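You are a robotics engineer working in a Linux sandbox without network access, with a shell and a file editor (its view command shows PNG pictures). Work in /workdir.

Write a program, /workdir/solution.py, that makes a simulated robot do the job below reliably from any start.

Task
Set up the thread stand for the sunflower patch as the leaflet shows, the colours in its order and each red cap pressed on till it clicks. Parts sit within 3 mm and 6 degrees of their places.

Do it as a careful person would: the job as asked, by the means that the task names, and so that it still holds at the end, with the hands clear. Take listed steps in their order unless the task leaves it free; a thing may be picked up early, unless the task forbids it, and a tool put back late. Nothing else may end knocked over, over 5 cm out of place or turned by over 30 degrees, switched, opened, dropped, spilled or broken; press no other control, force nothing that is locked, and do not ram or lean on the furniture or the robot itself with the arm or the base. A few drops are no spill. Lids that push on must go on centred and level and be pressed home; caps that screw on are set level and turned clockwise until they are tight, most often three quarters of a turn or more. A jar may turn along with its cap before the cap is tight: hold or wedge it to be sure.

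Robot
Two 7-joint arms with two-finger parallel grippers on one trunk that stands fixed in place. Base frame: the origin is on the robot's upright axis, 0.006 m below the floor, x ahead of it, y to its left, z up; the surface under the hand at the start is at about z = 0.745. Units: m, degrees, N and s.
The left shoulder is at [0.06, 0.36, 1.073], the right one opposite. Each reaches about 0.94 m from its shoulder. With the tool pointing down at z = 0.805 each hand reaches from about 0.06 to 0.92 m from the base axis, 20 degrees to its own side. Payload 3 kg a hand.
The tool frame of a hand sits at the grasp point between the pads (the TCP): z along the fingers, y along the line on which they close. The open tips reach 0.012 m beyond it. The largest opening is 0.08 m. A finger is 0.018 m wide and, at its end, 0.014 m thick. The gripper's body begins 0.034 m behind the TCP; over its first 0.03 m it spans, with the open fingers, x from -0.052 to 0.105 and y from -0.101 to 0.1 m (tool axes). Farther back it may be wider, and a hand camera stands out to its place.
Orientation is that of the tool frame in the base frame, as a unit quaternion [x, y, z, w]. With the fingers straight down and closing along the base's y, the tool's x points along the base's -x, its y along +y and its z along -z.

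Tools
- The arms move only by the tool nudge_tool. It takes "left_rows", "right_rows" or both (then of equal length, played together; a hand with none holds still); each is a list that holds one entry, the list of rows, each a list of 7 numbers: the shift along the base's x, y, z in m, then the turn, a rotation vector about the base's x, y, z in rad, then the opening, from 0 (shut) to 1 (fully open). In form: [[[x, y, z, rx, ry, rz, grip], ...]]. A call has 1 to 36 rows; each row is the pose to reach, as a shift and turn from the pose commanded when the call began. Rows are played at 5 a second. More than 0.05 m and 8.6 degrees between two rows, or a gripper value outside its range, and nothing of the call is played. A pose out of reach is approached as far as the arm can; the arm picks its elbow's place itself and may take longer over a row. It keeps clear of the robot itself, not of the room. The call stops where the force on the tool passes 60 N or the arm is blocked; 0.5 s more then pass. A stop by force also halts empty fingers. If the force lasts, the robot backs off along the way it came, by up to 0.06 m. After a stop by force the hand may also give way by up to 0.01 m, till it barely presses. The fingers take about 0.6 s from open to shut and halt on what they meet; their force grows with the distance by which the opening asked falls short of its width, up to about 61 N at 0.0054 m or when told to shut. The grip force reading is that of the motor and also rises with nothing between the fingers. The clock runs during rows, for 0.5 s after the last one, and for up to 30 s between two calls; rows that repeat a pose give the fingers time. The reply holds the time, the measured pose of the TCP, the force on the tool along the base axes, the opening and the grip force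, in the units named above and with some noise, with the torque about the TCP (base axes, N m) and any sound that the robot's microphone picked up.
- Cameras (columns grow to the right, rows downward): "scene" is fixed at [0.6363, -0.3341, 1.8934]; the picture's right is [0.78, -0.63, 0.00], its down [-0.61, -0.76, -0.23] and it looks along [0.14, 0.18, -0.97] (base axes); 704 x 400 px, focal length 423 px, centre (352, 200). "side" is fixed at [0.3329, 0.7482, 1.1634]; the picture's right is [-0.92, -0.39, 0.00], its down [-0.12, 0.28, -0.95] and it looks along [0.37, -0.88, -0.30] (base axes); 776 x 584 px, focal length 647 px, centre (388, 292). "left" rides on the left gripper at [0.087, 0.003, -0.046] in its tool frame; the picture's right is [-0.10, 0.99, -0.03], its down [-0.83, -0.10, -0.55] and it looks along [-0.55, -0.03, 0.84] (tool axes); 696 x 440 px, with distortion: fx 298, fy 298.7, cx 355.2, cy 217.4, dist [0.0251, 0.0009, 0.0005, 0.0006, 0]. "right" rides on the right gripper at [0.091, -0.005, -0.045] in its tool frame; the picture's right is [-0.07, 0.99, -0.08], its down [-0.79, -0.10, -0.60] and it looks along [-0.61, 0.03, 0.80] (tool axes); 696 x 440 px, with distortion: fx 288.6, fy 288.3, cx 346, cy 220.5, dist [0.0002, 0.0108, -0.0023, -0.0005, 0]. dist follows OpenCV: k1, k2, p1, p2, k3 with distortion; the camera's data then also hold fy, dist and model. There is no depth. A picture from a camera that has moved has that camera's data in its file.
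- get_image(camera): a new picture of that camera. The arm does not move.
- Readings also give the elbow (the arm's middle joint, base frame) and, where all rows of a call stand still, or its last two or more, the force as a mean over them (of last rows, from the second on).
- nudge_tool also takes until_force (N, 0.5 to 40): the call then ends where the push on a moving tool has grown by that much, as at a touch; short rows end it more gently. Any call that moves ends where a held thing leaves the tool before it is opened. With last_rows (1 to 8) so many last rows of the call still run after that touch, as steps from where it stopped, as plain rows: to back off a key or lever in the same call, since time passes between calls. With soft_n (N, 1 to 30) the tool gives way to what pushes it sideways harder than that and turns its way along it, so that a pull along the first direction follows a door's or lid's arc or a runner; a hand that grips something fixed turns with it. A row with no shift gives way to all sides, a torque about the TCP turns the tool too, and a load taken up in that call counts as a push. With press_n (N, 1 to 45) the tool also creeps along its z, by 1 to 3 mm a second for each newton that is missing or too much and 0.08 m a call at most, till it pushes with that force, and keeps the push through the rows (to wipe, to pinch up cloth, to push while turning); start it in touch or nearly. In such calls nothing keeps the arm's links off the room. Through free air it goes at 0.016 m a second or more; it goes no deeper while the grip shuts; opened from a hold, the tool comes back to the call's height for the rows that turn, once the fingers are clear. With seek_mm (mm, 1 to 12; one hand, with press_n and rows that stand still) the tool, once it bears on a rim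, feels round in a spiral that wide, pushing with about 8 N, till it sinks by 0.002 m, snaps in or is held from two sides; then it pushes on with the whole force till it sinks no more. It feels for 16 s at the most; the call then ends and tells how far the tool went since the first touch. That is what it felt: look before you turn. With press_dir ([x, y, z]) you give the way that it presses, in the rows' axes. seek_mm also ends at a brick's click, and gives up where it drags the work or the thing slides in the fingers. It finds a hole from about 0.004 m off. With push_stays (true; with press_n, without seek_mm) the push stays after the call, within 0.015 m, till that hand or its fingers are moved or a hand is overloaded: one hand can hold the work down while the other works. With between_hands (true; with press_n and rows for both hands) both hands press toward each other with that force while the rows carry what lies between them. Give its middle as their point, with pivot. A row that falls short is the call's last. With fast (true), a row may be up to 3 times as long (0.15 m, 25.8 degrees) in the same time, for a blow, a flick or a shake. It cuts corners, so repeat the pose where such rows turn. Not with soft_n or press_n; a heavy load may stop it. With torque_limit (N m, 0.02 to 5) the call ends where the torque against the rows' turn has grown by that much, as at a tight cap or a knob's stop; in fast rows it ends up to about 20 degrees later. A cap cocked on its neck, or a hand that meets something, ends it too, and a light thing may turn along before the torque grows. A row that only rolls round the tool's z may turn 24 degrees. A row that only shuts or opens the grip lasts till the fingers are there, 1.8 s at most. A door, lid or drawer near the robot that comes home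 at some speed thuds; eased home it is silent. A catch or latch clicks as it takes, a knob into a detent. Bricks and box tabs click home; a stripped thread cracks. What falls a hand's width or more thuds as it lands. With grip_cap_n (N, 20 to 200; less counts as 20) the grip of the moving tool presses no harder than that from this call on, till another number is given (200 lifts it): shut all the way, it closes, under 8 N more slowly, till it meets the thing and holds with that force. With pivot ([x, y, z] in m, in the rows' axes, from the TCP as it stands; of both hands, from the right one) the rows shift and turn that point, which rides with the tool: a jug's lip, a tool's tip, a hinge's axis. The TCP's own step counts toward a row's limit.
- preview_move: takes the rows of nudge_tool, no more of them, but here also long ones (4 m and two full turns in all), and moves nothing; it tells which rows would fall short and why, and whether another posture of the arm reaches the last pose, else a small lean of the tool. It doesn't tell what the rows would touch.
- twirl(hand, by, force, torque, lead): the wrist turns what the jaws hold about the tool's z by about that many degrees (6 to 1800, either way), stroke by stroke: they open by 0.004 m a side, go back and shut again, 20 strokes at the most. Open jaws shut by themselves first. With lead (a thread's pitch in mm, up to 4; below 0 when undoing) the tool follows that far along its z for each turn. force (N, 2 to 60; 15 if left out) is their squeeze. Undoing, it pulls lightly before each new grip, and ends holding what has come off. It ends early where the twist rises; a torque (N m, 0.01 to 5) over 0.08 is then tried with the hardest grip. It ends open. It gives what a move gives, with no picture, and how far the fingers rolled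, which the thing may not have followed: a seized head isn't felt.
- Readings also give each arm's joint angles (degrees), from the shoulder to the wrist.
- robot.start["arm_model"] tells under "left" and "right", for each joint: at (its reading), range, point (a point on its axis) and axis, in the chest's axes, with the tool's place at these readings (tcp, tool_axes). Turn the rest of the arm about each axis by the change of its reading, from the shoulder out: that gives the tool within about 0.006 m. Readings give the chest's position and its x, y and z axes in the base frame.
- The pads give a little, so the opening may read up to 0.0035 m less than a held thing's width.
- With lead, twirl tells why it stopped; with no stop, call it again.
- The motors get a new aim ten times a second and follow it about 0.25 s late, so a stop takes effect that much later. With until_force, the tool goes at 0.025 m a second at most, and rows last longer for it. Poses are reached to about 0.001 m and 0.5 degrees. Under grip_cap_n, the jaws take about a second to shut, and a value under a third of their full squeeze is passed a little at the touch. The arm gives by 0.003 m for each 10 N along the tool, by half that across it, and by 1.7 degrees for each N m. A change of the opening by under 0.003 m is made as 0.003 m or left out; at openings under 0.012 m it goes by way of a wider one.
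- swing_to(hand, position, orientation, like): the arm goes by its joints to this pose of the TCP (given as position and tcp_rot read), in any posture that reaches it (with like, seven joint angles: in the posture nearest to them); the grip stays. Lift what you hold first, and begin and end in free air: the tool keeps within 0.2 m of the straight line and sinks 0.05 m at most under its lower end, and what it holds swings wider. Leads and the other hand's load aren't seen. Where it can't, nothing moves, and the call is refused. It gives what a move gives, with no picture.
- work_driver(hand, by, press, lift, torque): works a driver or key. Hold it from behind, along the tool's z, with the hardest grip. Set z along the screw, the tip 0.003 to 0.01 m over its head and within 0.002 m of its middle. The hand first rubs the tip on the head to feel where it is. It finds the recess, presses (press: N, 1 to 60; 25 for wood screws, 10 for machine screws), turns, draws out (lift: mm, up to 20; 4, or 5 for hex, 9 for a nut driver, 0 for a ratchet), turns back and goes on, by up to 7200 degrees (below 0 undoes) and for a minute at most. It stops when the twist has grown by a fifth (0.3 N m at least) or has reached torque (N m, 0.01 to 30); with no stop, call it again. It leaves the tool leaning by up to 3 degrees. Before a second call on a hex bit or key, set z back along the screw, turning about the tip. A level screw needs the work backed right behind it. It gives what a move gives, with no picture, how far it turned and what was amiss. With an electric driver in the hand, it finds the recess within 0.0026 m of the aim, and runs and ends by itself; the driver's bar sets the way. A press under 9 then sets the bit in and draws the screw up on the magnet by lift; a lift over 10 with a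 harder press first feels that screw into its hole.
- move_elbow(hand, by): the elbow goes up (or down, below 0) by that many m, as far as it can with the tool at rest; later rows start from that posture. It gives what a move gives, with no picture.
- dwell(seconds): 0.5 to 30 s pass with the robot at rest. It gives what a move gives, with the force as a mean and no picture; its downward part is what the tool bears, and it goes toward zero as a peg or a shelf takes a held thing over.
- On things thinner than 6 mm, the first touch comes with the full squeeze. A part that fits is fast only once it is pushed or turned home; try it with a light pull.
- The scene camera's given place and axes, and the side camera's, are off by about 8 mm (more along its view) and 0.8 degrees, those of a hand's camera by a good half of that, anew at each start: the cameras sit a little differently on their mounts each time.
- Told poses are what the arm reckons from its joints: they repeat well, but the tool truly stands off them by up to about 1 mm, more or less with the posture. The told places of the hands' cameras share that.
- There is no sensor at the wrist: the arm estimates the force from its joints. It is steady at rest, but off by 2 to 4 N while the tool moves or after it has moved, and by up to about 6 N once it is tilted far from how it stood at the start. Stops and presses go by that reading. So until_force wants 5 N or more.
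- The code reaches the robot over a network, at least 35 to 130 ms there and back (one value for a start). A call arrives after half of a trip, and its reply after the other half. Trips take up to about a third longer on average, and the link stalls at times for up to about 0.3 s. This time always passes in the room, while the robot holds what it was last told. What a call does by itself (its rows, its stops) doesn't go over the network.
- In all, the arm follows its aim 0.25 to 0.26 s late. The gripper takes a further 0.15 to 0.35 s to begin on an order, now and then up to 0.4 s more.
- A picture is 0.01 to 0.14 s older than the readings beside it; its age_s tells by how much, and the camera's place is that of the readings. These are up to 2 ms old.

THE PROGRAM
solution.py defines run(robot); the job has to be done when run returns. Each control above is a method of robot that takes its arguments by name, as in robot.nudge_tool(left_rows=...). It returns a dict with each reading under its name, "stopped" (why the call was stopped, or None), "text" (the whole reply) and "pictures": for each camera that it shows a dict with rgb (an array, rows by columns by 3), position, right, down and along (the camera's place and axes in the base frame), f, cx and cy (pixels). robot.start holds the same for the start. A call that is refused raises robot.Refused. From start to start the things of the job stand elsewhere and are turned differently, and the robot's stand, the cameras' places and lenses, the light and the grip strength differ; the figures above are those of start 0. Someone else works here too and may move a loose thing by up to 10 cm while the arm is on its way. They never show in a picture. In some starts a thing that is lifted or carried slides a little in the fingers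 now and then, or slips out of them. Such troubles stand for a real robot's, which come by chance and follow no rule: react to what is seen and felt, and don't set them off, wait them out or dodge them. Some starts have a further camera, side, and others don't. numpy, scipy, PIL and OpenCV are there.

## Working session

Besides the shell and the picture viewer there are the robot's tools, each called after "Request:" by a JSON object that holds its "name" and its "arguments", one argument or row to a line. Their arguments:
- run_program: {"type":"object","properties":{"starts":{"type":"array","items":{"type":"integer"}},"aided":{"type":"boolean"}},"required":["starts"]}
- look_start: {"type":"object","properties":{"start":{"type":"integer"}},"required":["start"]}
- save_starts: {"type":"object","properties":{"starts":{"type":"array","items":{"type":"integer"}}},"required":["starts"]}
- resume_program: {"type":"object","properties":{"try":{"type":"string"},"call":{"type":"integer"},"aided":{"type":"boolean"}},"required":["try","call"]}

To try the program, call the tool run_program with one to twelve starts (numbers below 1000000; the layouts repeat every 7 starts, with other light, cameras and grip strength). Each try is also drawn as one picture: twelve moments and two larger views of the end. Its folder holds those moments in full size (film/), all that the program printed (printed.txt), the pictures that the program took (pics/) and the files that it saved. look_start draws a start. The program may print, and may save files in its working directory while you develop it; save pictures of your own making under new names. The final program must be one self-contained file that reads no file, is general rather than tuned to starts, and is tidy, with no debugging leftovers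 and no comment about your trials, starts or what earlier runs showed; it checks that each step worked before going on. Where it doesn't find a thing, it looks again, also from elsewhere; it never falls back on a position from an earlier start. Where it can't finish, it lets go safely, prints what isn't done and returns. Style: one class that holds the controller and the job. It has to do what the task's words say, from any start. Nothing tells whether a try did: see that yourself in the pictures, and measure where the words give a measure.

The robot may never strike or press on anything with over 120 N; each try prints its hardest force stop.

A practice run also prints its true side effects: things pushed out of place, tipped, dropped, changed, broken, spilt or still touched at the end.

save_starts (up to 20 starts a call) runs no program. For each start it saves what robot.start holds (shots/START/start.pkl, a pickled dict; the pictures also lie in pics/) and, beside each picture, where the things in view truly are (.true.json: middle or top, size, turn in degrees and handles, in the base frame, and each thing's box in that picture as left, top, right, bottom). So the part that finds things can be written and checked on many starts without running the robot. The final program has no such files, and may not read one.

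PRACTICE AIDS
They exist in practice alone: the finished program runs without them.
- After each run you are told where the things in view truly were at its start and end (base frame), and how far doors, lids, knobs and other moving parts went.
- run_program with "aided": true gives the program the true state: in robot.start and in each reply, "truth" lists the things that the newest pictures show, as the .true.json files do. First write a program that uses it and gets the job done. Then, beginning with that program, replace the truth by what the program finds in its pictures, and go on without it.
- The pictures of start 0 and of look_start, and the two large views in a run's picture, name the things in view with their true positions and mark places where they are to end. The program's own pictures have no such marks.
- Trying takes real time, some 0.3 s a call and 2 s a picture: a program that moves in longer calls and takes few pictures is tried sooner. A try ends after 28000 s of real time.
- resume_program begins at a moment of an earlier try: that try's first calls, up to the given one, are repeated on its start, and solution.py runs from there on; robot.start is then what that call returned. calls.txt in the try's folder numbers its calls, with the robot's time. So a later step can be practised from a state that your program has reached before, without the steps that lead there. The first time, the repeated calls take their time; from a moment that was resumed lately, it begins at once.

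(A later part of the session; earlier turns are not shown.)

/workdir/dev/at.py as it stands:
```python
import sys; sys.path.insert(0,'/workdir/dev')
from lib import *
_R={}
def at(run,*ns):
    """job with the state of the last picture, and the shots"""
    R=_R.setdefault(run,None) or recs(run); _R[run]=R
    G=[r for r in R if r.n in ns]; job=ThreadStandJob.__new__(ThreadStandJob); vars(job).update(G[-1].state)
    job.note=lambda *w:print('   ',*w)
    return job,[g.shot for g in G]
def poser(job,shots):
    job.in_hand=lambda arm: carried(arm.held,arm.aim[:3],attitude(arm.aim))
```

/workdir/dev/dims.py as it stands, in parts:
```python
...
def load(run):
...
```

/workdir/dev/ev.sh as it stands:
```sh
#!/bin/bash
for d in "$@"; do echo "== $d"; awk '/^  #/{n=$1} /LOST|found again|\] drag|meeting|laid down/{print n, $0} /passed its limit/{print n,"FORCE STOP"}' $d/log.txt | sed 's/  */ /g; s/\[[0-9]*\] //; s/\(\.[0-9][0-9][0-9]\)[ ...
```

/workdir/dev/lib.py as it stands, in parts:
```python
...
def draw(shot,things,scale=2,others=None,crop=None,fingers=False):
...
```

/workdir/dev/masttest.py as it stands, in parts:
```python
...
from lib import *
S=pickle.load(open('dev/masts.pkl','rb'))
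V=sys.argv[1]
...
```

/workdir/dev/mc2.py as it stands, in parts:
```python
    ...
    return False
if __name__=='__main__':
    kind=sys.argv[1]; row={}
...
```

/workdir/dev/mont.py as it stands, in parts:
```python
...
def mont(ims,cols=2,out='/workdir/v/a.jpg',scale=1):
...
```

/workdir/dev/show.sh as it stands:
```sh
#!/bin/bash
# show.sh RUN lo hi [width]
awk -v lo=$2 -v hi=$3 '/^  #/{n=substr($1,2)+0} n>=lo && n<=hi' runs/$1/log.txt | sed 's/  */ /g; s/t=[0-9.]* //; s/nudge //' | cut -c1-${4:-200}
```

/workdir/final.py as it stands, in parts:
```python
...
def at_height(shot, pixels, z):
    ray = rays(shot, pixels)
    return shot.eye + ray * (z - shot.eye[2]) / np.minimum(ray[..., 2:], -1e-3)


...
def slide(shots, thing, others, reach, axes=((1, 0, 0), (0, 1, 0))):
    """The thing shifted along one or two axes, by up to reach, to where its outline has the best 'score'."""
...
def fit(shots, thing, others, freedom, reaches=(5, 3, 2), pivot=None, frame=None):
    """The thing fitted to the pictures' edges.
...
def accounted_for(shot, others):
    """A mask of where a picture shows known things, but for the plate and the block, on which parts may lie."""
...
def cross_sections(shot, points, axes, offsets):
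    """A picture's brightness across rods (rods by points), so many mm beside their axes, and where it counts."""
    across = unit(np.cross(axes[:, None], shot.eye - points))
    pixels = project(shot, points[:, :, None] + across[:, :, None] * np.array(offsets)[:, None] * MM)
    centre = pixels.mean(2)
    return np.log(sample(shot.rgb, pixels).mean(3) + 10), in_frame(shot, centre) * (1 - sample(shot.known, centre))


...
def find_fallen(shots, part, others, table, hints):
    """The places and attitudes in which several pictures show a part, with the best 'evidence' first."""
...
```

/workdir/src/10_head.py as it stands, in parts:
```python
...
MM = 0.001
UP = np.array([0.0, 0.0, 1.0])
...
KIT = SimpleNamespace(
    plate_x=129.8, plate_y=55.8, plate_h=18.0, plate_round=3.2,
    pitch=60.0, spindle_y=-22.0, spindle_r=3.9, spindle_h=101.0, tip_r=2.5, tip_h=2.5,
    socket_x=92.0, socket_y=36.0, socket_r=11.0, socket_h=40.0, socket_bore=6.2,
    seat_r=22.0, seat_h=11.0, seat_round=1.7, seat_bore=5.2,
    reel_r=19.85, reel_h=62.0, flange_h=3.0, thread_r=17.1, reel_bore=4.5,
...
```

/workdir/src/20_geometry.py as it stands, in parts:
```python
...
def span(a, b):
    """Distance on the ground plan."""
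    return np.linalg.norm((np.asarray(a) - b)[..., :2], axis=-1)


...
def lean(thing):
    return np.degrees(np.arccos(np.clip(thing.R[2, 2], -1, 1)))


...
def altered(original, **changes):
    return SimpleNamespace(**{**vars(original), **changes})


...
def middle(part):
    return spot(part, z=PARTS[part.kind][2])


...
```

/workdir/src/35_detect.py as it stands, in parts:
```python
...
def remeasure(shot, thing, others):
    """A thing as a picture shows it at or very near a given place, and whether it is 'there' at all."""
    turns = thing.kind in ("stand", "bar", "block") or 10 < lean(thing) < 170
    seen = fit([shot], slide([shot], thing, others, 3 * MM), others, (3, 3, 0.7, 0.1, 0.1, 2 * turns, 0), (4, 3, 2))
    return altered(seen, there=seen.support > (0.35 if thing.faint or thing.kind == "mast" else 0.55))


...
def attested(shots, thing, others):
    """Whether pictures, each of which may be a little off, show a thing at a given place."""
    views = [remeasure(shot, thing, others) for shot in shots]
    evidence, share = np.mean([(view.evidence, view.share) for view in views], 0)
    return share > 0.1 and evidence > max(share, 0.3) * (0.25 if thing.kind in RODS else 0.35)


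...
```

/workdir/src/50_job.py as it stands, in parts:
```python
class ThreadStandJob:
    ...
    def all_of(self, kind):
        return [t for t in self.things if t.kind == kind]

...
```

Request:
{"name": "run_program", "arguments": {
  "starts": [51,52,53,54,55,56,57,58,59,60,61,62]
}}

```text
start 51: the program ran to its end; ended at 618 s after 272 calls; force stops 0; side effects: none; picture: runs/030_start51/film.png
truly, at the start (base frame, m): thread stand base middle [0.782, -0.091, 0.787], turned -131.0 degrees; reel seat middle [0.56, -0.301, 0.743], turned -121.0 degrees; green embroidery reel middle [0.735, 0.117, 0.768], turned -63.0 degrees; reel seat middle [0.585, -0.384, 0.743], turned -112.0 degrees; brown embroidery reel middle [0.784, 0.249, 0.768], turned -90.0 degrees; reel seat middle [0.687, -0.334, 0.743], turned -87.0 degrees; blue embroidery reel middle [0.878, 0.091, 0.768], turned -92.0 degrees; reel seat middle [0.651, -0.442, 0.743], turned -101.0 degrees; yellow embroidery reel middle [0.924, 0.198, 0.768], turned -88.0 degrees; guide mast middle [0.848, -0.41, 0.822], turned 52.0 degrees; guide mast middle [0.848, -0.469, 0.822], turned 9.0 degrees; thread guide bar middle [0.624, -0.133, 0.744], turned -122.0 degrees; reel cap middle [0.839, -0.294, 0.744], turned -53.0 degrees; reel cap middle [0.76, -0.267, 0.744], turned -75.0 degrees; reel cap middle [0.634, -0.307, 0.744], turned -99.0 degrees; reel cap middle [0.715, -0.491, 0.744], turned -54.0 degrees
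truly, at the end (base frame, m): thread stand base middle [0.783, -0.091, 0.787], turned -131.0 degrees; reel seat middle [0.824, -0.01, 0.761], turned -64.0 degrees; green embroidery reel middle [0.824, -0.01, 0.797], turned -98.0 degrees; reel seat middle [0.747, -0.1, 0.761], turned -52.0 degrees; brown embroidery reel middle [0.785, -0.055, 0.797], turned -116.0 degrees; reel seat middle [0.785, -0.055, 0.761], turned -73.0 degrees; blue embroidery reel middle [0.747, -0.099, 0.797], turned -117.0 degrees; reel seat middle [0.708, -0.144, 0.761], turned -58.0 degrees; yellow embroidery reel middle [0.708, -0.144, 0.797], turned -108.0 degrees; guide mast middle [0.869, -0.046, 0.832], turned 89.0 degrees; guide mast middle [0.75, -0.183, 0.832], turned 36.0 degrees; thread guide bar middle [0.81, -0.114, 0.9], turned -131.0 degrees; reel cap middle [0.786, -0.055, 0.834], turned -78.0 degrees; reel cap middle [0.824, -0.01, 0.834], turned -88.0 degrees; reel cap middle [0.747, -0.099, 0.834], turned -100.0 degrees; reel cap middle [0.708, -0.144, 0.834], turned -61.0 degrees
The thread stand is set up: green, brown, blue, yellow

start 52: the program ran to its end; ended at 688 s after 301 calls; force stops 0; side effects: none; picture: runs/030_start52/film.png
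truly, at the start (base frame, m): thread stand base middle [0.808, -0.103, 0.786], turned -73.0 degrees; reel seat middle [0.538, -0.237, 0.741], turned -120.0 degrees; brown embroidery reel middle [0.646, 0.163, 0.767], turned -115.0 degrees; reel seat middle [0.538, -0.351, 0.741], turned -104.0 degrees; yellow embroidery reel middle [0.785, 0.186, 0.767], turned -57.0 degrees; reel seat middle [0.621, -0.356, 0.741], turned -90.0 degrees; blue embroidery reel middle [0.702, 0.121, 0.767], turned -134.0 degrees; reel seat middle [0.584, -0.428, 0.741], turned -93.0 degrees; green embroidery reel middle [0.615, 0.069, 0.767], turned -86.0 degrees; guide mast middle [0.866, -0.357, 0.822], turned -177.0 degrees; guide mast middle [0.883, -0.415, 0.822], turned 35.0 degrees; thread guide bar middle [0.652, -0.134, 0.742], turned -104.0 degrees; reel cap middle [0.741, -0.314, 0.742], turned -135.0 degrees; reel cap middle [0.687, -0.37, 0.742], turned -91.0 degrees; reel cap middle [0.695, -0.43, 0.742], turned -115.0 degrees; reel cap middle [0.724, -0.524, 0.742], turned -51.0 degrees
truly, at the end (base frame, m): thread stand base middle [0.808, -0.102, 0.786], turned -73.0 degrees; reel seat middle [0.761, -0.023, 0.759], turned -69.0 degrees; brown embroidery reel middle [0.761, -0.023, 0.796], turned -136.0 degrees; reel seat middle [0.778, -0.08, 0.759], turned -45.0 degrees; yellow embroidery reel middle [0.777, -0.081, 0.796], turned -116.0 degrees; reel seat middle [0.795, -0.138, 0.759], turned -31.0 degrees; blue embroidery reel middle [0.795, -0.138, 0.796], turned 174.0 degrees; reel seat middle [0.812, -0.195, 0.759], turned 55.0 degrees; green embroidery reel middle [0.813, -0.195, 0.796], turned -141.0 degrees; guide mast middle [0.815, -0.004, 0.832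], turned -150.0 degrees; guide mast middle [0.869, -0.18, 0.832], turned 53.0 degrees; thread guide bar middle [0.842, -0.092, 0.9], turned -73.0 degrees; reel cap middle [0.76, -0.023, 0.834], turned -97.0 degrees; reel cap middle [0.778, -0.08, 0.834], turned -37.0 degrees; reel cap middle [0.795, -0.137, 0.834], turned -61.0 degrees; reel cap middle [0.813, -0.195, 0.834], turned -3.0 degrees
The thread stand is set up: brown, yellow, blue, green

start 53: the program ran to its end; ended at 635 s after 271 calls; force stops 0; side effects: none; picture: runs/030_start53/film.png
truly, at the start (base frame, m): thread stand base middle [0.77, -0.036, 0.797], turned -87.0 degrees; reel seat middle [0.686, -0.215, 0.754], turned -117.0 degrees; yellow embroidery reel middle [0.867, 0.213, 0.778], turned -89.0 degrees; reel seat middle [0.579, -0.349, 0.754], turned -86.0 degrees; blue embroidery reel middle [0.677, 0.099, 0.778], turned -111.0 degrees; reel seat middle [0.614, -0.284, 0.754], turned -82.0 degrees; brown embroidery reel middle [0.787, 0.227, 0.778], turned -147.0 degrees; reel seat middle [0.643, -0.431, 0.754], turned -117.0 degrees; green embroidery reel middle [0.676, 0.202, 0.778], turned -115.0 degrees; guide mast middle [0.925, -0.332, 0.832], turned -145.0 degrees; guide mast middle [0.897, -0.383, 0.832], turned 105.0 degrees; thread guide bar middle [0.62, -0.091, 0.754], turned -79.0 degrees; reel cap middle [0.812, -0.262, 0.754], turned -136.0 degrees; reel cap middle [0.74, -0.256, 0.754], turned -67.0 degrees; reel cap middle [0.802, -0.407, 0.754], turned -120.0 degrees; reel cap middle [0.801, -0.469, 0.754], turned -90.0 degrees
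truly, at the end (base frame, m): thread stand base middle [0.77, -0.036, 0.797], turned -87.0 degrees; reel seat middle [0.745, 0.05, 0.771], turned -100.0 degrees; yellow embroidery reel middle [0.744, 0.051, 0.806], turned -145.0 degrees; reel seat middle [0.75, -0.067, 0.771], turned -33.0 degrees; blue embroidery reel middle [0.747, -0.008, 0.806], turned -67.0 degrees; reel seat middle [0.747, -0.008, 0.771], turned -49.0 degrees; brown embroidery reel middle [0.75, -0.066, 0.806], turned -144.0 degrees; reel seat middle [0.753, -0.124, 0.771], turned -59.0 degrees; green embroidery reel middle [0.753, -0.124, 0.806], turned -162.0 degrees; guide mast middle [0.8, 0.055, 0.841], turned -104.0 degrees; guide mast middle [0.808, -0.124, 0.841], turned 117.0 degrees; thread guide bar middle [0.804, -0.034, 0.908], turned 92.0 degrees; reel cap middle [0.747, -0.008, 0.843], turned -107.0 degrees; reel cap middle [0.745, 0.05, 0.843], turned -75.0 degrees; reel cap middle [0.75, -0.066, 0.843], turned -97.0 degrees; reel cap middle [0.752, -0.124, 0.843], turned -58.0 degrees
The thread stand is set up: yellow, blue, brown, green

start 54: the program ran to its end; ended at 689 s after 305 calls; force stops 0; side effects: none; picture: runs/030_start54/film.png
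truly, at the start (base frame, m): thread stand base middle [0.775, -0.109, 0.779], turned -103.0 degrees; reel seat middle [0.558, -0.302, 0.737], turned -107.0 degrees; brown embroidery reel middle [0.7, 0.214, 0.761], turned -75.0 degrees; reel seat middle [0.551, -0.415, 0.737], turned -101.0 degrees; yellow embroidery reel middle [0.826, 0.227, 0.761], turned -105.0 degrees; reel seat middle [0.633, -0.295, 0.737], turned -86.0 degrees; green embroidery reel middle [0.608, 0.067, 0.761], turned -75.0 degrees; reel seat middle [0.651, -0.402, 0.737], turned -109.0 degrees; blue embroidery reel middle [0.771, 0.076, 0.761], turned -74.0 degrees; guide mast middle [0.835, -0.383, 0.812], turned -90.0 degrees; guide mast middle [0.815, -0.437, 0.812], turned 15.0 degrees; thread guide bar middle [0.591, -0.126, 0.738], turned -101.0 degrees; reel cap middle [0.718, -0.282, 0.738], turned -73.0 degrees; reel cap middle [0.717, -0.339, 0.738], turned -77.0 degrees; reel cap middle [0.724, -0.41, 0.738], turned -127.0 degrees; reel cap middle [0.724, -0.503, 0.738], turned -122.0 degrees
truly, at the end (base frame, m): thread stand base middle [0.775, -0.109, 0.779], turned -103.0 degrees; reel seat middle [0.761, -0.077, 0.754], turned -77.0 degrees; brown embroidery reel middle [0.775, -0.021, 0.788], turned -102.0 degrees; reel seat middle [0.735, -0.187, 0.754], turned -30.0 degrees; yellow embroidery reel middle [0.762, -0.077, 0.788], turned -141.0 degrees; reel seat middle [0.774, -0.022, 0.754], turned -84.0 degrees; green embroidery reel middle [0.749, -0.132, 0.788], turned -151.0 degrees; reel seat middle [0.749, -0.132, 0.754], turned -78.0 degrees; blue embroidery reel middle [0.735, -0.187, 0.788], turned -37.0 degrees; guide mast middle [0.828, -0.033,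 0.822], turned -32.0 degrees; guide mast middle [0.788, -0.201, 0.822], turned 42.0 degrees; thread guide bar middle [0.808, -0.117, 0.886], turned -103.0 degrees; reel cap middle [0.775, -0.022, 0.824], turned -90.0 degrees; reel cap middle [0.762, -0.077, 0.824], turned -65.0 degrees; reel cap middle [0.749, -0.132, 0.824], turned -92.0 degrees; reel cap middle [0.736, -0.187, 0.824], turned -81.0 degrees
The thread stand is set up: brown, yellow, green, blue

start 55: the program ran to its end; ended at 658 s after 277 calls; force stops 0; side effects: none; picture: runs/030_start55/film.png
truly, at the start (base frame, m): thread stand base middle [0.757, -0.036, 0.797], turned -105.0 degrees; reel seat middle [0.578, -0.272, 0.754], turned -94.0 degrees; yellow embroidery reel middle [0.937, 0.215, 0.778], turned -133.0 degrees; reel seat middle [0.569, -0.397, 0.754], turned -87.0 degrees; blue embroidery reel middle [0.849, 0.136, 0.778], turned -90.0 degrees; reel seat middle [0.688, -0.28, 0.754], turned -98.0 degrees; brown embroidery reel middle [0.617, 0.24, 0.778], turned -93.0 degrees; reel seat middle [0.636, -0.403, 0.754], turned -86.0 degrees; green embroidery reel middle [0.76, 0.216, 0.778], turned -117.0 degrees; guide mast middle [0.857, -0.256, 0.831], turned -146.0 degrees; guide mast middle [0.862, -0.313, 0.831], turned -177.0 degrees; thread guide bar middle [0.588, -0.081, 0.755], turned -99.0 degrees; reel cap middle [0.682, -0.21, 0.755], turned -121.0 degrees; reel cap middle [0.736, -0.215, 0.755], turned -143.0 degrees; reel cap middle [0.751, -0.36, 0.755], turned -130.0 degrees; reel cap middle [0.861, -0.38, 0.755], turned -93.0 degrees
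truly, at the end (base frame, m): thread stand base middle [0.757, -0.035, 0.797], turned -105.0 degrees; reel seat middle [0.759, 0.053, 0.771], turned -85.0 degrees; yellow embroidery reel middle [0.759, 0.053, 0.806], turned -163.0 degrees; reel seat middle [0.729, -0.058, 0.771], turned -52.0 degrees; blue embroidery reel middle [0.744, -0.002, 0.806], turned -63.0 degrees; reel seat middle [0.744, -0.002, 0.771], turned -52.0 degrees; brown embroidery reel middle [0.729, -0.057, 0.806], turned -61.0 degrees; reel seat middle [0.714, -0.112, 0.771], turned -35.0 degrees; green embroidery reel middle [0.713, -0.113, 0.806], turned -98.0 degrees; guide mast middle [0.813, 0.04, 0.84], turned -119.0 degrees; guide mast middle [0.766, -0.129, 0.84], turned -162.0 degrees; thread guide bar middle [0.789, -0.045, 0.905], turned 75.0 degrees; reel cap middle [0.759, 0.053, 0.842], turned -115.0 degrees; reel cap middle [0.744, -0.002, 0.842], turned -57.0 degrees; reel cap middle [0.729, -0.057, 0.842], turned -129.0 degrees; reel cap middle [0.714, -0.113, 0.842], turned -145.0 degrees
The thread stand is set up: yellow, blue, brown, green

start 56: the program ran to its end; ended at 635 s after 280 calls; force stops 0; side effects: none; picture: runs/030_start56/film.png
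truly, at the start (base frame, m): thread stand base middle [0.8, -0.06, 0.794], turned -123.0 degrees; reel seat middle [0.691, -0.264, 0.751], turned -146.0 degrees; brown embroidery reel middle [0.704, 0.26, 0.775], turned -133.0 degrees; reel seat middle [0.525, -0.393, 0.751], turned -112.0 degrees; yellow embroidery reel middle [0.897, 0.197, 0.775], turned -112.0 degrees; reel seat middle [0.585, -0.316, 0.751], turned -66.0 degrees; green embroidery reel middle [0.627, 0.025, 0.775], turned -105.0 degrees; reel seat middle [0.647, -0.368, 0.751], turned -87.0 degrees; blue embroidery reel middle [0.828, 0.132, 0.775], turned -98.0 degrees; guide mast middle [0.897, -0.375, 0.828], turned 45.0 degrees; guide mast middle [0.85, -0.408, 0.828], turned -57.0 degrees; thread guide bar middle [0.606, -0.115, 0.752], turned -125.0 degrees; reel cap middle [0.797, -0.26, 0.752], turned -107.0 degrees; reel cap middle [0.773, -0.302, 0.752], turned -133.0 degrees; reel cap middle [0.733, -0.396, 0.752], turned -104.0 degrees; reel cap middle [0.729, -0.488, 0.752], turned -87.0 degrees
truly, at the end (base frame, m): thread stand base middle [0.8, -0.06, 0.794], turned -123.0 degrees; reel seat middle [0.828, 0.023, 0.768], turned -111.0 degrees; brown embroidery reel middle [0.828, 0.024, 0.803], turned -172.0 degrees; reel seat middle [0.736, -0.122, 0.768], turned -62.0 degrees; yellow embroidery reel middle [0.798, -0.025, 0.803], turned -111.0 degrees; reel seat middle [0.797, -0.024, 0.768], turned -21.0 degrees; green embroidery reel middle [0.767, -0.073, 0.803], turned -76.0 degrees; reel seat middle [0.767, -0.073, 0.768], turned -55.0 degrees; blue embroidery reel middle [0.735, -0.121, 0.803], turned -66.0 degrees; guide mast middle [0.876, -0.005, 0.837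], turned 111.0 degrees; guide mast middle [0.781, -0.153, 0.837], turned -39.0 degrees; thread guide bar middle [0.829, -0.079, 0.903], turned -123.0 degrees; reel cap middle [0.828, 0.024, 0.839], turned -108.0 degrees; reel cap middle [0.798, -0.025, 0.839], turned -111.0 degrees; reel cap middle [0.767, -0.073, 0.839], turned -115.0 degrees; reel cap middle [0.736, -0.121, 0.839], turned -52.0 degrees
The thread stand is set up: brown, yellow, green, blue

start 57: the program ran to its end; ended at 640 s after 283 calls; force stops 0; side effects: none; picture: runs/030_start57/film.png
truly, at the start (base frame, m): thread stand base middle [0.768, 0.183, 0.78], turned -90.0 degrees; reel seat middle [0.584, 0.03, 0.736], turned -120.0 degrees; brown embroidery reel middle [0.716, 0.482, 0.761], turned -110.0 degrees; reel seat middle [0.626, -0.179, 0.736], turned -88.0 degrees; yellow embroidery reel middle [0.829, 0.418, 0.761], turned -65.0 degrees; reel seat middle [0.625, -0.058, 0.736], turned -65.0 degrees; green embroidery reel middle [0.594, 0.378, 0.761], turned -111.0 degrees; reel seat middle [0.72, -0.228, 0.736], turned -108.0 degrees; blue embroidery reel middle [0.717, 0.367, 0.761], turned -78.0 degrees; guide mast middle [0.856, -0.101, 0.814], turned 22.0 degrees; guide mast middle [0.876, -0.156, 0.814], turned 102.0 degrees; thread guide bar middle [0.59, 0.205, 0.737], turned -85.0 degrees; reel cap middle [0.737, -0.048, 0.737], turned -125.0 degrees; reel cap middle [0.742, 0.005, 0.737], turned -75.0 degrees; reel cap middle [0.796, -0.058, 0.737], turned -36.0 degrees; reel cap middle [0.785, -0.192, 0.737], turned -71.0 degrees
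truly, at the end (base frame, m): thread stand base middle [0.768, 0.183, 0.78], turned -90.0 degrees; reel seat middle [0.746, 0.27, 0.754], turned -126.0 degrees; brown embroidery reel middle [0.746, 0.269, 0.789], turned -139.0 degrees; reel seat middle [0.747, 0.153, 0.754], turned -69.0 degrees; yellow embroidery reel middle [0.746, 0.211, 0.789], turned -38.0 degrees; reel seat middle [0.747, 0.212, 0.754], turned -46.0 degrees; green embroidery reel middle [0.747, 0.154, 0.789], turned -96.0 degrees; reel seat middle [0.747, 0.096, 0.754], turned -83.0 degrees; blue embroidery reel middle [0.747, 0.095, 0.789], turned -97.0 degrees; guide mast middle [0.802, 0.271, 0.824], turned 44.0 degrees; guide mast middle [0.803, 0.094, 0.824], turned 122.0 degrees; thread guide bar middle [0.802, 0.183, 0.89], turned -90.0 degrees; reel cap middle [0.747, 0.212, 0.826], turned -121.0 degrees; reel cap middle [0.746, 0.27, 0.826], turned -103.0 degrees; reel cap middle [0.747, 0.153, 0.827], turned -27.0 degrees; reel cap middle [0.747, 0.095, 0.826], turned -59.0 degrees
The thread stand is set up: brown, yellow, green, blue

start 58: the program ran to its end; ended at 632 s after 285 calls; force stops 1, the hardest at 60 N; side effects: none; picture: runs/030_start58/film.png
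truly, at the start (base frame, m): thread stand base middle [0.782, -0.091, 0.787], turned -131.0 degrees; reel seat middle [0.56, -0.301, 0.743], turned -121.0 degrees; green embroidery reel middle [0.735, 0.117, 0.768], turned -63.0 degrees; reel seat middle [0.585, -0.384, 0.743], turned -112.0 degrees; brown embroidery reel middle [0.784, 0.249, 0.768], turned -90.0 degrees; reel seat middle [0.687, -0.334, 0.743], turned -87.0 degrees; blue embroidery reel middle [0.878, 0.091, 0.768], turned -92.0 degrees; reel seat middle [0.651, -0.442, 0.743], turned -101.0 degrees; yellow embroidery reel middle [0.924, 0.198, 0.768], turned -88.0 degrees; guide mast middle [0.848, -0.41, 0.822], turned 52.0 degrees; guide mast middle [0.848, -0.469, 0.822], turned 9.0 degrees; thread guide bar middle [0.624, -0.133, 0.744], turned -122.0 degrees; reel cap middle [0.839, -0.294, 0.744], turned -53.0 degrees; reel cap middle [0.76, -0.267, 0.744], turned -75.0 degrees; reel cap middle [0.634, -0.307, 0.744], turned -99.0 degrees; reel cap middle [0.715, -0.491, 0.744], turned -54.0 degrees
truly, at the end (base frame, m): thread stand base middle [0.783, -0.091, 0.787], turned -131.0 degrees; reel seat middle [0.824, -0.009, 0.761], turned -65.0 degrees; green embroidery reel middle [0.825, -0.01, 0.797], turned -98.0 degrees; reel seat middle [0.747, -0.099, 0.761], turned -47.0 degrees; brown embroidery reel middle [0.786, -0.055, 0.797], turned -113.0 degrees; reel seat middle [0.786, -0.055, 0.761], turned -64.0 degrees; blue embroidery reel middle [0.747, -0.099, 0.797], turned -107.0 degrees; reel seat middle [0.709, -0.144, 0.761], turned -59.0 degrees; yellow embroidery reel middle [0.708, -0.144, 0.797], turned -109.0 degrees; guide mast middle [0.869, -0.046, 0.832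], turned 89.0 degrees; guide mast middle [0.75, -0.183, 0.832], turned 36.0 degrees; thread guide bar middle [0.809, -0.114, 0.9], turned -131.0 degrees; reel cap middle [0.786, -0.055, 0.834], turned -49.0 degrees; reel cap middle [0.825, -0.01, 0.834], turned -20.0 degrees; reel cap middle [0.747, -0.099, 0.834], turned -59.0 degrees; reel cap middle [0.708, -0.144, 0.834], turned -65.0 degrees
The thread stand is set up: green, brown, blue, yellow

start 59: the program ran to its end; ended at 690 s after 302 calls; force stops 0; side effects: none; picture: runs/030_start59/film.png
truly, at the start (base frame, m): thread stand base middle [0.808, -0.103, 0.786], turned -73.0 degrees; reel seat middle [0.538, -0.237, 0.741], turned -120.0 degrees; brown embroidery reel middle [0.646, 0.163, 0.767], turned -115.0 degrees; reel seat middle [0.538, -0.351, 0.741], turned -104.0 degrees; yellow embroidery reel middle [0.785, 0.186, 0.767], turned -57.0 degrees; reel seat middle [0.621, -0.356, 0.741], turned -90.0 degrees; blue embroidery reel middle [0.702, 0.121, 0.767], turned -134.0 degrees; reel seat middle [0.584, -0.428, 0.741], turned -93.0 degrees; green embroidery reel middle [0.615, 0.069, 0.767], turned -86.0 degrees; guide mast middle [0.866, -0.357, 0.822], turned -177.0 degrees; guide mast middle [0.883, -0.415, 0.822], turned 35.0 degrees; thread guide bar middle [0.652, -0.134, 0.742], turned -104.0 degrees; reel cap middle [0.741, -0.314, 0.742], turned -135.0 degrees; reel cap middle [0.687, -0.37, 0.742], turned -91.0 degrees; reel cap middle [0.695, -0.43, 0.742], turned -115.0 degrees; reel cap middle [0.724, -0.524, 0.742], turned -51.0 degrees
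truly, at the end (base frame, m): thread stand base middle [0.808, -0.102, 0.786], turned -73.0 degrees; reel seat middle [0.761, -0.023, 0.759], turned -103.0 degrees; brown embroidery reel middle [0.76, -0.022, 0.796], turned -72.0 degrees; reel seat middle [0.777, -0.08, 0.759], turned -66.0 degrees; yellow embroidery reel middle [0.778, -0.08, 0.796], turned -118.0 degrees; reel seat middle [0.795, -0.138, 0.759], turned -56.0 degrees; blue embroidery reel middle [0.795, -0.138, 0.796], turned 171.0 degrees; reel seat middle [0.812, -0.195, 0.759], turned -44.0 degrees; green embroidery reel middle [0.813, -0.195, 0.796], turned -141.0 degrees; guide mast middle [0.815, -0.004, 0.832], turned -150.0 degrees; guide mast middle [0.868, -0.18, 0.832], turned 52.0 degrees; thread guide bar middle [0.842, -0.092, 0.9], turned -73.0 degrees; reel cap middle [0.761, -0.023, 0.834], turned -99.0 degrees; reel cap middle [0.778, -0.08, 0.834], turned -38.0 degrees; reel cap middle [0.795, -0.137, 0.834], turned -62.0 degrees; reel cap middle [0.813, -0.195, 0.834], turned -33.0 degrees
The thread stand is set up: brown, yellow, blue, green

start 60: the program ran to its end; ended at 731 s after 309 calls; force stops 0; side effects: none; picture: runs/030_start60/film.png
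truly, at the start (base frame, m): thread stand base middle [0.77, -0.036, 0.797], turned -87.0 degrees; reel seat middle [0.686, -0.215, 0.754], turned -117.0 degrees; yellow embroidery reel middle [0.867, 0.214, 0.778], turned -89.0 degrees; reel seat middle [0.579, -0.348, 0.754], turned -86.0 degrees; blue embroidery reel middle [0.677, 0.1, 0.778], turned -111.0 degrees; reel seat middle [0.614, -0.284, 0.754], turned -82.0 degrees; brown embroidery reel middle [0.787, 0.228, 0.778], turned -147.0 degrees; reel seat middle [0.643, -0.431, 0.754], turned -117.0 degrees; green embroidery reel middle [0.676, 0.202, 0.778], turned -115.0 degrees; guide mast middle [0.925, -0.332, 0.832], turned -145.0 degrees; guide mast middle [0.897, -0.382, 0.832], turned 105.0 degrees; thread guide bar middle [0.62, -0.091, 0.754], turned -79.0 degrees; reel cap middle [0.812, -0.262, 0.754], turned -136.0 degrees; reel cap middle [0.74, -0.255, 0.754], turned -67.0 degrees; reel cap middle [0.802, -0.407, 0.754], turned -120.0 degrees; reel cap middle [0.801, -0.469, 0.754], turned -90.0 degrees
truly, at the end (base frame, m): thread stand base middle [0.768, -0.046, 0.797], turned -88.0 degrees; reel seat middle [0.743, 0.041, 0.771], turned -113.0 degrees; yellow embroidery reel middle [0.744, 0.041, 0.806], turned -126.0 degrees; reel seat middle [0.747, -0.076, 0.771], turned -35.0 degrees; blue embroidery reel middle [0.745, -0.017, 0.806], turned -70.0 degrees; reel seat middle [0.745, -0.017, 0.771], turned -50.0 degrees; brown embroidery reel middle [0.747, -0.076, 0.806], turned 148.0 degrees; reel seat middle [0.749, -0.134, 0.771], turned -64.0 degrees; green embroidery reel middle [0.75, -0.134, 0.806], turned -163.0 degrees; guide mast middle [0.799, 0.045, 0.841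], turned -104.0 degrees; guide mast middle [0.806, -0.133, 0.841], turned 116.0 degrees; thread guide bar middle [0.803, -0.044, 0.908], turned 92.0 degrees; reel cap middle [0.745, -0.017, 0.843], turned -138.0 degrees; reel cap middle [0.743, 0.041, 0.843], turned -70.0 degrees; reel cap middle [0.748, -0.075, 0.843], turned -79.0 degrees; reel cap middle [0.75, -0.134, 0.843], turned -63.0 degrees
The thread stand is set up: yellow, blue, brown, green

start 61: the program ran to its end; ended at 562 s after 243 calls; force stops 0; side effects: none; picture: runs/030_start61/film.png
truly, at the start (base frame, m): thread stand base middle [0.775, -0.109, 0.779], turned -103.0 degrees; reel seat middle [0.559, -0.302, 0.737], turned -107.0 degrees; brown embroidery reel middle [0.7, 0.214, 0.761], turned -75.0 degrees; reel seat middle [0.551, -0.415, 0.737], turned -101.0 degrees; yellow embroidery reel middle [0.826, 0.227, 0.761], turned -105.0 degrees; reel seat middle [0.633, -0.295, 0.737], turned -86.0 degrees; green embroidery reel middle [0.608, 0.067, 0.761], turned -75.0 degrees; reel seat middle [0.651, -0.402, 0.737], turned -109.0 degrees; blue embroidery reel middle [0.771, 0.077, 0.761], turned -74.0 degrees; guide mast middle [0.835, -0.383, 0.812], turned -90.0 degrees; guide mast middle [0.815, -0.436, 0.812], turned 15.0 degrees; thread guide bar middle [0.591, -0.126, 0.738], turned -101.0 degrees; reel cap middle [0.718, -0.282, 0.738], turned -73.0 degrees; reel cap middle [0.717, -0.338, 0.738], turned -77.0 degrees; reel cap middle [0.725, -0.41, 0.738], turned -127.0 degrees; reel cap middle [0.725, -0.502, 0.738], turned -122.0 degrees
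truly, at the end (base frame, m): thread stand base middle [0.775, -0.109, 0.779], turned -103.0 degrees; reel seat middle [0.761, -0.077, 0.754], turned -69.0 degrees; brown embroidery reel middle [0.773, -0.022, 0.788], turned -126.0 degrees; reel seat middle [0.735, -0.187, 0.754], turned -41.0 degrees; yellow embroidery reel middle [0.762, -0.076, 0.788], turned -138.0 degrees; reel seat middle [0.774, -0.022, 0.754], turned -77.0 degrees; green embroidery reel middle [0.748, -0.132, 0.788], turned -159.0 degrees; reel seat middle [0.748, -0.131, 0.754], turned -93.0 degrees; blue embroidery reel middle [0.735, -0.187, 0.788], turned -42.0 degrees; guide mast middle [0.828, -0.032, 0.822], turned -32.0 degrees; guide mast middle [0.788, -0.201, 0.822], turned 42.0 degrees; thread guide bar middle [0.808, -0.116, 0.886], turned -103.0 degrees; reel cap middle [0.774, -0.022, 0.824], turned -99.0 degrees; reel cap middle [0.761, -0.077, 0.824], turned -69.0 degrees; reel cap middle [0.748, -0.132, 0.824], turned -89.0 degrees; reel cap middle [0.735, -0.187, 0.824], turned -106.0 degrees
The thread stand is set up: brown, yellow, green, blue

start 62: the program ran to its end; ended at 1168 s after 410 calls; force stops 0; side effects: none; picture: runs/030_start62/film.png
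truly, at the start (base frame, m): thread stand base middle [0.757, -0.036, 0.797], turned -105.0 degrees; reel seat middle [0.578, -0.272, 0.754], turned -94.0 degrees; yellow embroidery reel middle [0.937, 0.215, 0.778], turned -133.0 degrees; reel seat middle [0.569, -0.397, 0.754], turned -87.0 degrees; blue embroidery reel middle [0.849, 0.136, 0.778], turned -90.0 degrees; reel seat middle [0.688, -0.28, 0.754], turned -98.0 degrees; brown embroidery reel middle [0.617, 0.24, 0.778], turned -93.0 degrees; reel seat middle [0.636, -0.403, 0.754], turned -86.0 degrees; green embroidery reel middle [0.76, 0.216, 0.778], turned -117.0 degrees; guide mast middle [0.857, -0.256, 0.831], turned -146.0 degrees; guide mast middle [0.862, -0.313, 0.831], turned -177.0 degrees; thread guide bar middle [0.588, -0.081, 0.755], turned -99.0 degrees; reel cap middle [0.682, -0.21, 0.755], turned -121.0 degrees; reel cap middle [0.736, -0.215, 0.755], turned -143.0 degrees; reel cap middle [0.751, -0.36, 0.755], turned -130.0 degrees; reel cap middle [0.861, -0.38, 0.755], turned -93.0 degrees
truly, at the end (base frame, m): thread stand base middle [0.757, -0.036, 0.797], turned -105.0 degrees; reel seat middle [0.759, 0.053, 0.771], turned -80.0 degrees; yellow embroidery reel middle [0.759, 0.053, 0.806], turned -164.0 degrees; reel seat middle [0.729, -0.058, 0.771], turned -52.0 degrees; blue embroidery reel middle [0.744, -0.002, 0.806], turned -62.0 degrees; reel seat middle [0.745, -0.002, 0.771], turned -59.0 degrees; brown embroidery reel middle [0.729, -0.058, 0.806], turned 26.0 degrees; reel seat middle [0.714, -0.113, 0.771], turned -24.0 degrees; green embroidery reel middle [0.714, -0.112, 0.806], turned -97.0 degrees; guide mast middle [0.813, 0.04, 0.84], turned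 -118.0 degrees; guide mast middle [0.797, -0.186, 0.823], turned -166.0 degrees; thread guide bar middle [0.588, -0.081, 0.755], turned -99.0 degrees; reel cap middle [0.759, 0.052, 0.843], turned -121.0 degrees; reel cap middle [0.744, -0.002, 0.842], turned -58.0 degrees; reel cap middle [0.729, -0.058, 0.842], turned -129.0 degrees; reel cap middle [0.714, -0.113, 0.842], turned -24.0 degrees
Stopped: a mast was lost and not found again
Not done: the steps for mast, bar
```

```bash
cd /workdir && dev/ev.sh runs/030_* | cut -c1-420; n=$(awk '/^  #/{n=substr($1,2)} /gripped mast/{m=n} END{print m}' runs/030_start62/log.txt); dev/show.sh 030_start62 $((n-4)) $((n+16)) 230
```

```text
== runs/030_start51

== runs/030_start52
#51 found seat [ 0.551 -0.275 0.734] 0.000|#84 LOST seat|#91 found seat [ 0.625 -0.390 0.734] 0.000|

== runs/030_start53

== runs/030_start54
#221 LOST cap|#228 found cap [ 0.721 -0.427 0.731] 0.000|

== runs/030_start55

== runs/030_start56
#78 found seat [ 0.598 -0.392 0.745] 0.000|

== runs/030_start57

== runs/030_start58
#179 FORCE STOP|

== runs/030_start59
#79 found seat [ 0.682 -0.296 0.734] 0.000|

== runs/030_start60
#201 found cap [ 0.748 -0.075 0.837] 0.000|#209 found stand [ 0.768 -0.044 0.748] 0.000|

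== runs/030_start61

== runs/030_start62
#72 LOST seat|#79 found seat [ 0.632 -0.401 0.748 ] 0.000|#90 found seat [ 0.543 -0.413 0.748 ] 0.000|#136 LOST reel|#151 found reel [0.522 0.114 0.766] 90.000|#161 found reel [0.522 0.113 0.766] 90.000|#167 meeting 2.920|#269 LOST cap|#277 found cap [ 0.710 -0.173 0.748 ] 0.000|#324 LOST mast|

 #317 look right
[141] placed mast [0.2603 0.1494 3.6256] 0.4186 0.8403 0.7216
[141] plan mast 92.0000 right 0 [ 0.8615 -0.313 0.8775 -19.8829 28. -0. ] 
 #318 r n=11 d=[ 45.3 -348.6 7.7] -> [0.8611, -0.3124, 0.9375] F[-0.5, -0.5, 0.7] w0.0211/0.0 q[-7, 44, 14, 81, -38, 33, -130] 
 #319 look right
[141] measure block [-1.0035 0.4639 -0.0439] 0.9118 0.9444
 #320 r n=13 d=[ -0.5 -0.2 -60. ] {'until_force': 9} -> [0.8604, -0.3124, 0.8772] F[-0.3, -0.7, 2.3] w0.0211/0.1 q[-5, 50, 12, 80, -40, 29, -128] 
 #321 r n=2 d=[0. 0. 0.] {'grip_cap_n': 60} -> [0.861, -0.313, 0.8772] F[-0.2, -0.6, 2.2] w0.0115/26.7 q[-5, 50, 12, 80, -40, 29, -128] 
[141] gripped mast 11.5000 11.0511 [ 0.419 -0.4378 -0.3441]
 #322 r n=7 d=[ 0. 0. 39.1] -> [0.8607, -0.3121, 0.9162] F[-0.2, 0.3, -0.4] w0.0115/26.6 q[-6, 46, 14, 81, -38, 32, -130] 
 #323 r n=17 d=[-93.6 182.4 41.4] -> [0.7767, -0.1493, 0.9759] F[0.1, 0.5, 0.3] w0.0/19.6 q[0, 32, 20, 96, -41, 32, -127] stopped in row 13 (right hand): the held thing left the tool; the commanded pose is now the measured one ['s
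 #324 dwell r n=1 d=[0 0 0] {'seconds': 2} -> [0.7769, -0.1491, 0.976] F[0.3, 0.8, 0.5] w0.0/19.6 q[0, 32, 20, 96, -41, 32, -127] 
[141] LOST mast [ 0.7769 -0.1491 0.976 -7.1719 27.9252 0.1299]
 #325 r n=5 d=[ 0. 0. 50.] -> [0.7766, -0.1489, 1.0258] F[0.6, -0.5, 0.3] w0.0799/0.1 q[-2, 28, 22, 95, -37, 36, -131] 
 #326 r n=6 d=[-89.4 6.3 -67.7] -> [0.6865, -0.1428, 0.9582] F[-1.0, -0.8, 0.6] w0.0799/0.0 q[3, 20, 13, 118, -60, 14, -110] 
 #327 look right
 #328 r n=25 d=[ 43.3 -98.8 -6.7] -> [0.7304, -0.2419, 0.9512] F[1.8, -1.2, 0.2] w0.0799/0.0 q[-5, 26, 14, 103, 8, 41, -58] 
 #329 look right
 #330 r n=19 d=[-10.7 179.5 0.1] -> [0.7197, -0.0619, 0.9514] F[0.9, -1.0, 0.3] w0.0799/0.1 q[42, 39, -19, 82, -3, 58, 88] 
 #331 look right
 #332 r n=15 d=[ 128.9 -194.8 6.7] -> [0.8488, -0.2572, 0.9582] F[1.1, -2.3, -0.4] w0.0799/0.1 q[4, 51, -6, 62, 43, 66, 82] 
 #333 look right
 #334 r n=30 d=[-24.9 -5.8 -6.6] -> [0.8239, -0.2631, 0.9522] F[0.2, -1.2, 0.3] w0.0799/0.1 q[-2, 43, 10, 75, 7, 53, -59] 
 #335 look right
 #336 r n=16 d=[-36.9 154.7 -0.1] -> [0.7876, -0.1077, 0.9518] F[1.3, -0.2, 0.0] w0.0799/0.1 q[35, 45, -20, 74, 1, 55, 61] 
 #337 look right
```

```bash
cd /workdir && cat > /tmp/a.py <<'E'
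import sys; sys.path.insert(0,'dev')
from at import *
ims=[]
for ns in ((327,329,331),(333,335,337)):
    job,shots=at('030_start62',*ns)
    m=[t for t in job.all_of('mast') if not t.place][0]
    others=job.others(m)
    f=find_fallen(shots,m,others,job.table,[])[0]
    print(ns,middle(f),lean(f),f.evidence,job.table,m.size)
    ims+=[draw(s,[f],1,[],crop=([.797,-.186,.823],170)) for s in shots]
mont(ims,3)
E
OMP_NUM_THREADS=1 python3 /tmp/a.py; grep candidate runs/030_start62/log.txt | tail -6
```

```text
(327, 329, 331) [ 0.8315 -0.2696  0.7825] 82.96006805703118 0.19349821659387087 0.747979392361396 0.952681329579084
(333, 335, 337) [ 0.7951 -0.1832  0.8716] 2.6299068091344604 0.08278427284210924 0.747979392361396 0.952681329579084
[69] candidate [0.5223 0.1141 0.7669] 90.0000 0.4402
[102] candidate [0.5228 0.1132 0.7669] 90.0000 0.3980
[137] candidate [ 0.7102 -0.173   0.748 ] 0.0000 0.7000
[192] candidate [ 0.8434 -0.3424  0.7734] 82.9601 0.1935
[201] candidate [ 0.8496 -0.3437  0.7686] 82.6019 0.2309
[229] candidate [0.5931 0.5942 0.835 ] 116.0556 0.1871
```

View /workdir/v/a.jpg

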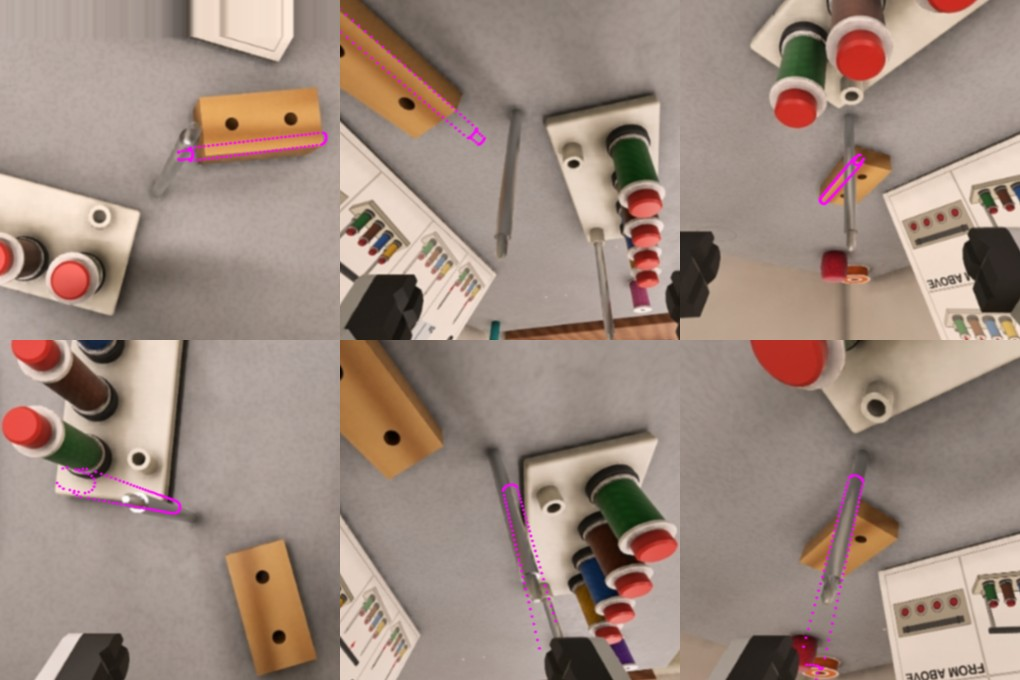

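```bash
cd /workdir && cat > /tmp/up.py <<'E'
import sys; sys.path.insert(0,'dev')
from at import *
def standing_masts(shots, mast, others, table):
    centre = np.mean([at_height(shot, shot.centre, table) for shot in shots], 0)
    ticks = np.arange(-0.2, 0.2, 2.5 * MM)
    feet = centre + np.array(list(itertools.product(ticks, ticks, [0])))
    points = feet[:, None] + np.outer(np.linspace(10, KIT.mast_h - 25, 9) * MM, UP)
    votes = 0
    for shot in shots:
        shade, counts = cross_sections(altered(shot, known=accounted_for(shot, others)), points, 0 * feet + UP, (-7.5, -4, 4, 7.5))
        step = np.minimum(abs(shade[..., 0] - shade[..., 1]), abs(shade[..., 2] - shade[..., 3]))
        votes += (counts * step / (step + 0.05)).mean(1)
    for _ in range(4):
        foot = feet[votes.argmax()]; v=votes.max()
        votes = votes * (span(feet, foot) > 0.015)
        guess = slide(shots, altered(mast, p=foot, R=np.eye(3)), others, 3 * MM)
        yield altered(fit(shots, guess, others, (2,2,0,0,0,0,0),(3,2)),v=v)
def show(shots,m,others,table):
    for f in standing_masts(shots,m,others,table):
        print('   ',f.p,'v %.2f ev %.2f sup %.2f'%(f.v,f.evidence,f.support),attested(shots,f,others),['%.2f'%remeasure(s,f,others).support for s in shots])
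if __name__=='__main__':
  for ns in ((327,329,331),(333,335,337)):
    job,shots=at('030_start62',*ns)
    m=[t for t in job.all_of('mast') if not t.place][0]; t0=time.time()
    show(shots,m,job.others(m),job.table); print(time.time()-t0)
  S=pickle.load(open('dev/masts.pkl','rb')); out=[]
  for k,c in S.items():
    for s in c.shots: s.rgb=s.rgb.astype(np.float32)
    out+=[(round(float(f.evidence),2),round(float(f.v),2),bool(attested(c.shots,f,c.others)),k) for f in standing_masts(c.shots,c.mast,c.others,c.table)]
  print(sorted(out)[::-1][:6]); print(sorted(out,key=lambda o:-o[1])[:6]); print(sum(o[2] for o in out))
E
OMP_NUM_THREADS=1 python3 /tmp/up.py
```

```text
    [ 0.7969 -0.1864  0.748 ] v 1.92 ev 0.45 sup 0.75 True ['0.85', '0.72', '0.81']
    [ 0.7397 -0.1117  0.748 ] v 1.53 ev 0.03 sup 0.35 False ['0.48', '0.34', '0.49']
    [ 0.7891 -0.1944  0.748 ] v 1.48 ev 0.12 sup 0.42 False ['0.46', '0.43', '0.48']
    [ 0.7322 -0.1373  0.748 ] v 1.32 ev 0.04 sup 0.35 False ['0.49', '0.42', '0.07']
0.8063864707946777
    [ 0.7965 -0.187   0.748 ] v 2.03 ev 0.40 sup 0.70 True ['0.93', '0.84', '0.76']
    [ 0.7827 -0.1787  0.748 ] v 1.53 ev 0.06 sup 0.36 False ['0.56', '0.43', '0.27']
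    [ 0.7983 -0.1752  0.748 ] v 1.52 ev 0.12 sup 0.42 False ['0.40', '0.73', '0.33']
    [ 0.8489 -0.2841  0.748 ] v 1.44 ev -0.01 sup 0.28 False ['0.39', '0.14', '0.42']
0.7001039981842041Traceback (most recent call last):
  File "/tmp/up.py", line 29, in <module>
    out+=[(round(float(f.evidence),2),round(float(f.v),2),bool(attested(c.shots,f,c.others)),k) for f in standing_masts(c.shots,c.mast,c.others,c.table)]
                                                               ~~~~~~~~^^^^^^^^^^^^^^^^^^^^
  File "/workdir/final.py", line 565, in attested
    views = [remeasure(shot, thing, others) for shot in shots]
             ~~~~~~~~~^^^^^^^^^^^^^^^^^^^^^
  File "/workdir/final.py", line 552, in remeasure
    return altered(seen, there=seen.support > (0.35 if thing.faint or thing.kind == "mast" else 0.55))
                                                       ^^^^^^^^^^^
AttributeError: 'types.SimpleNamespace' object has no attribute 'faint'
```

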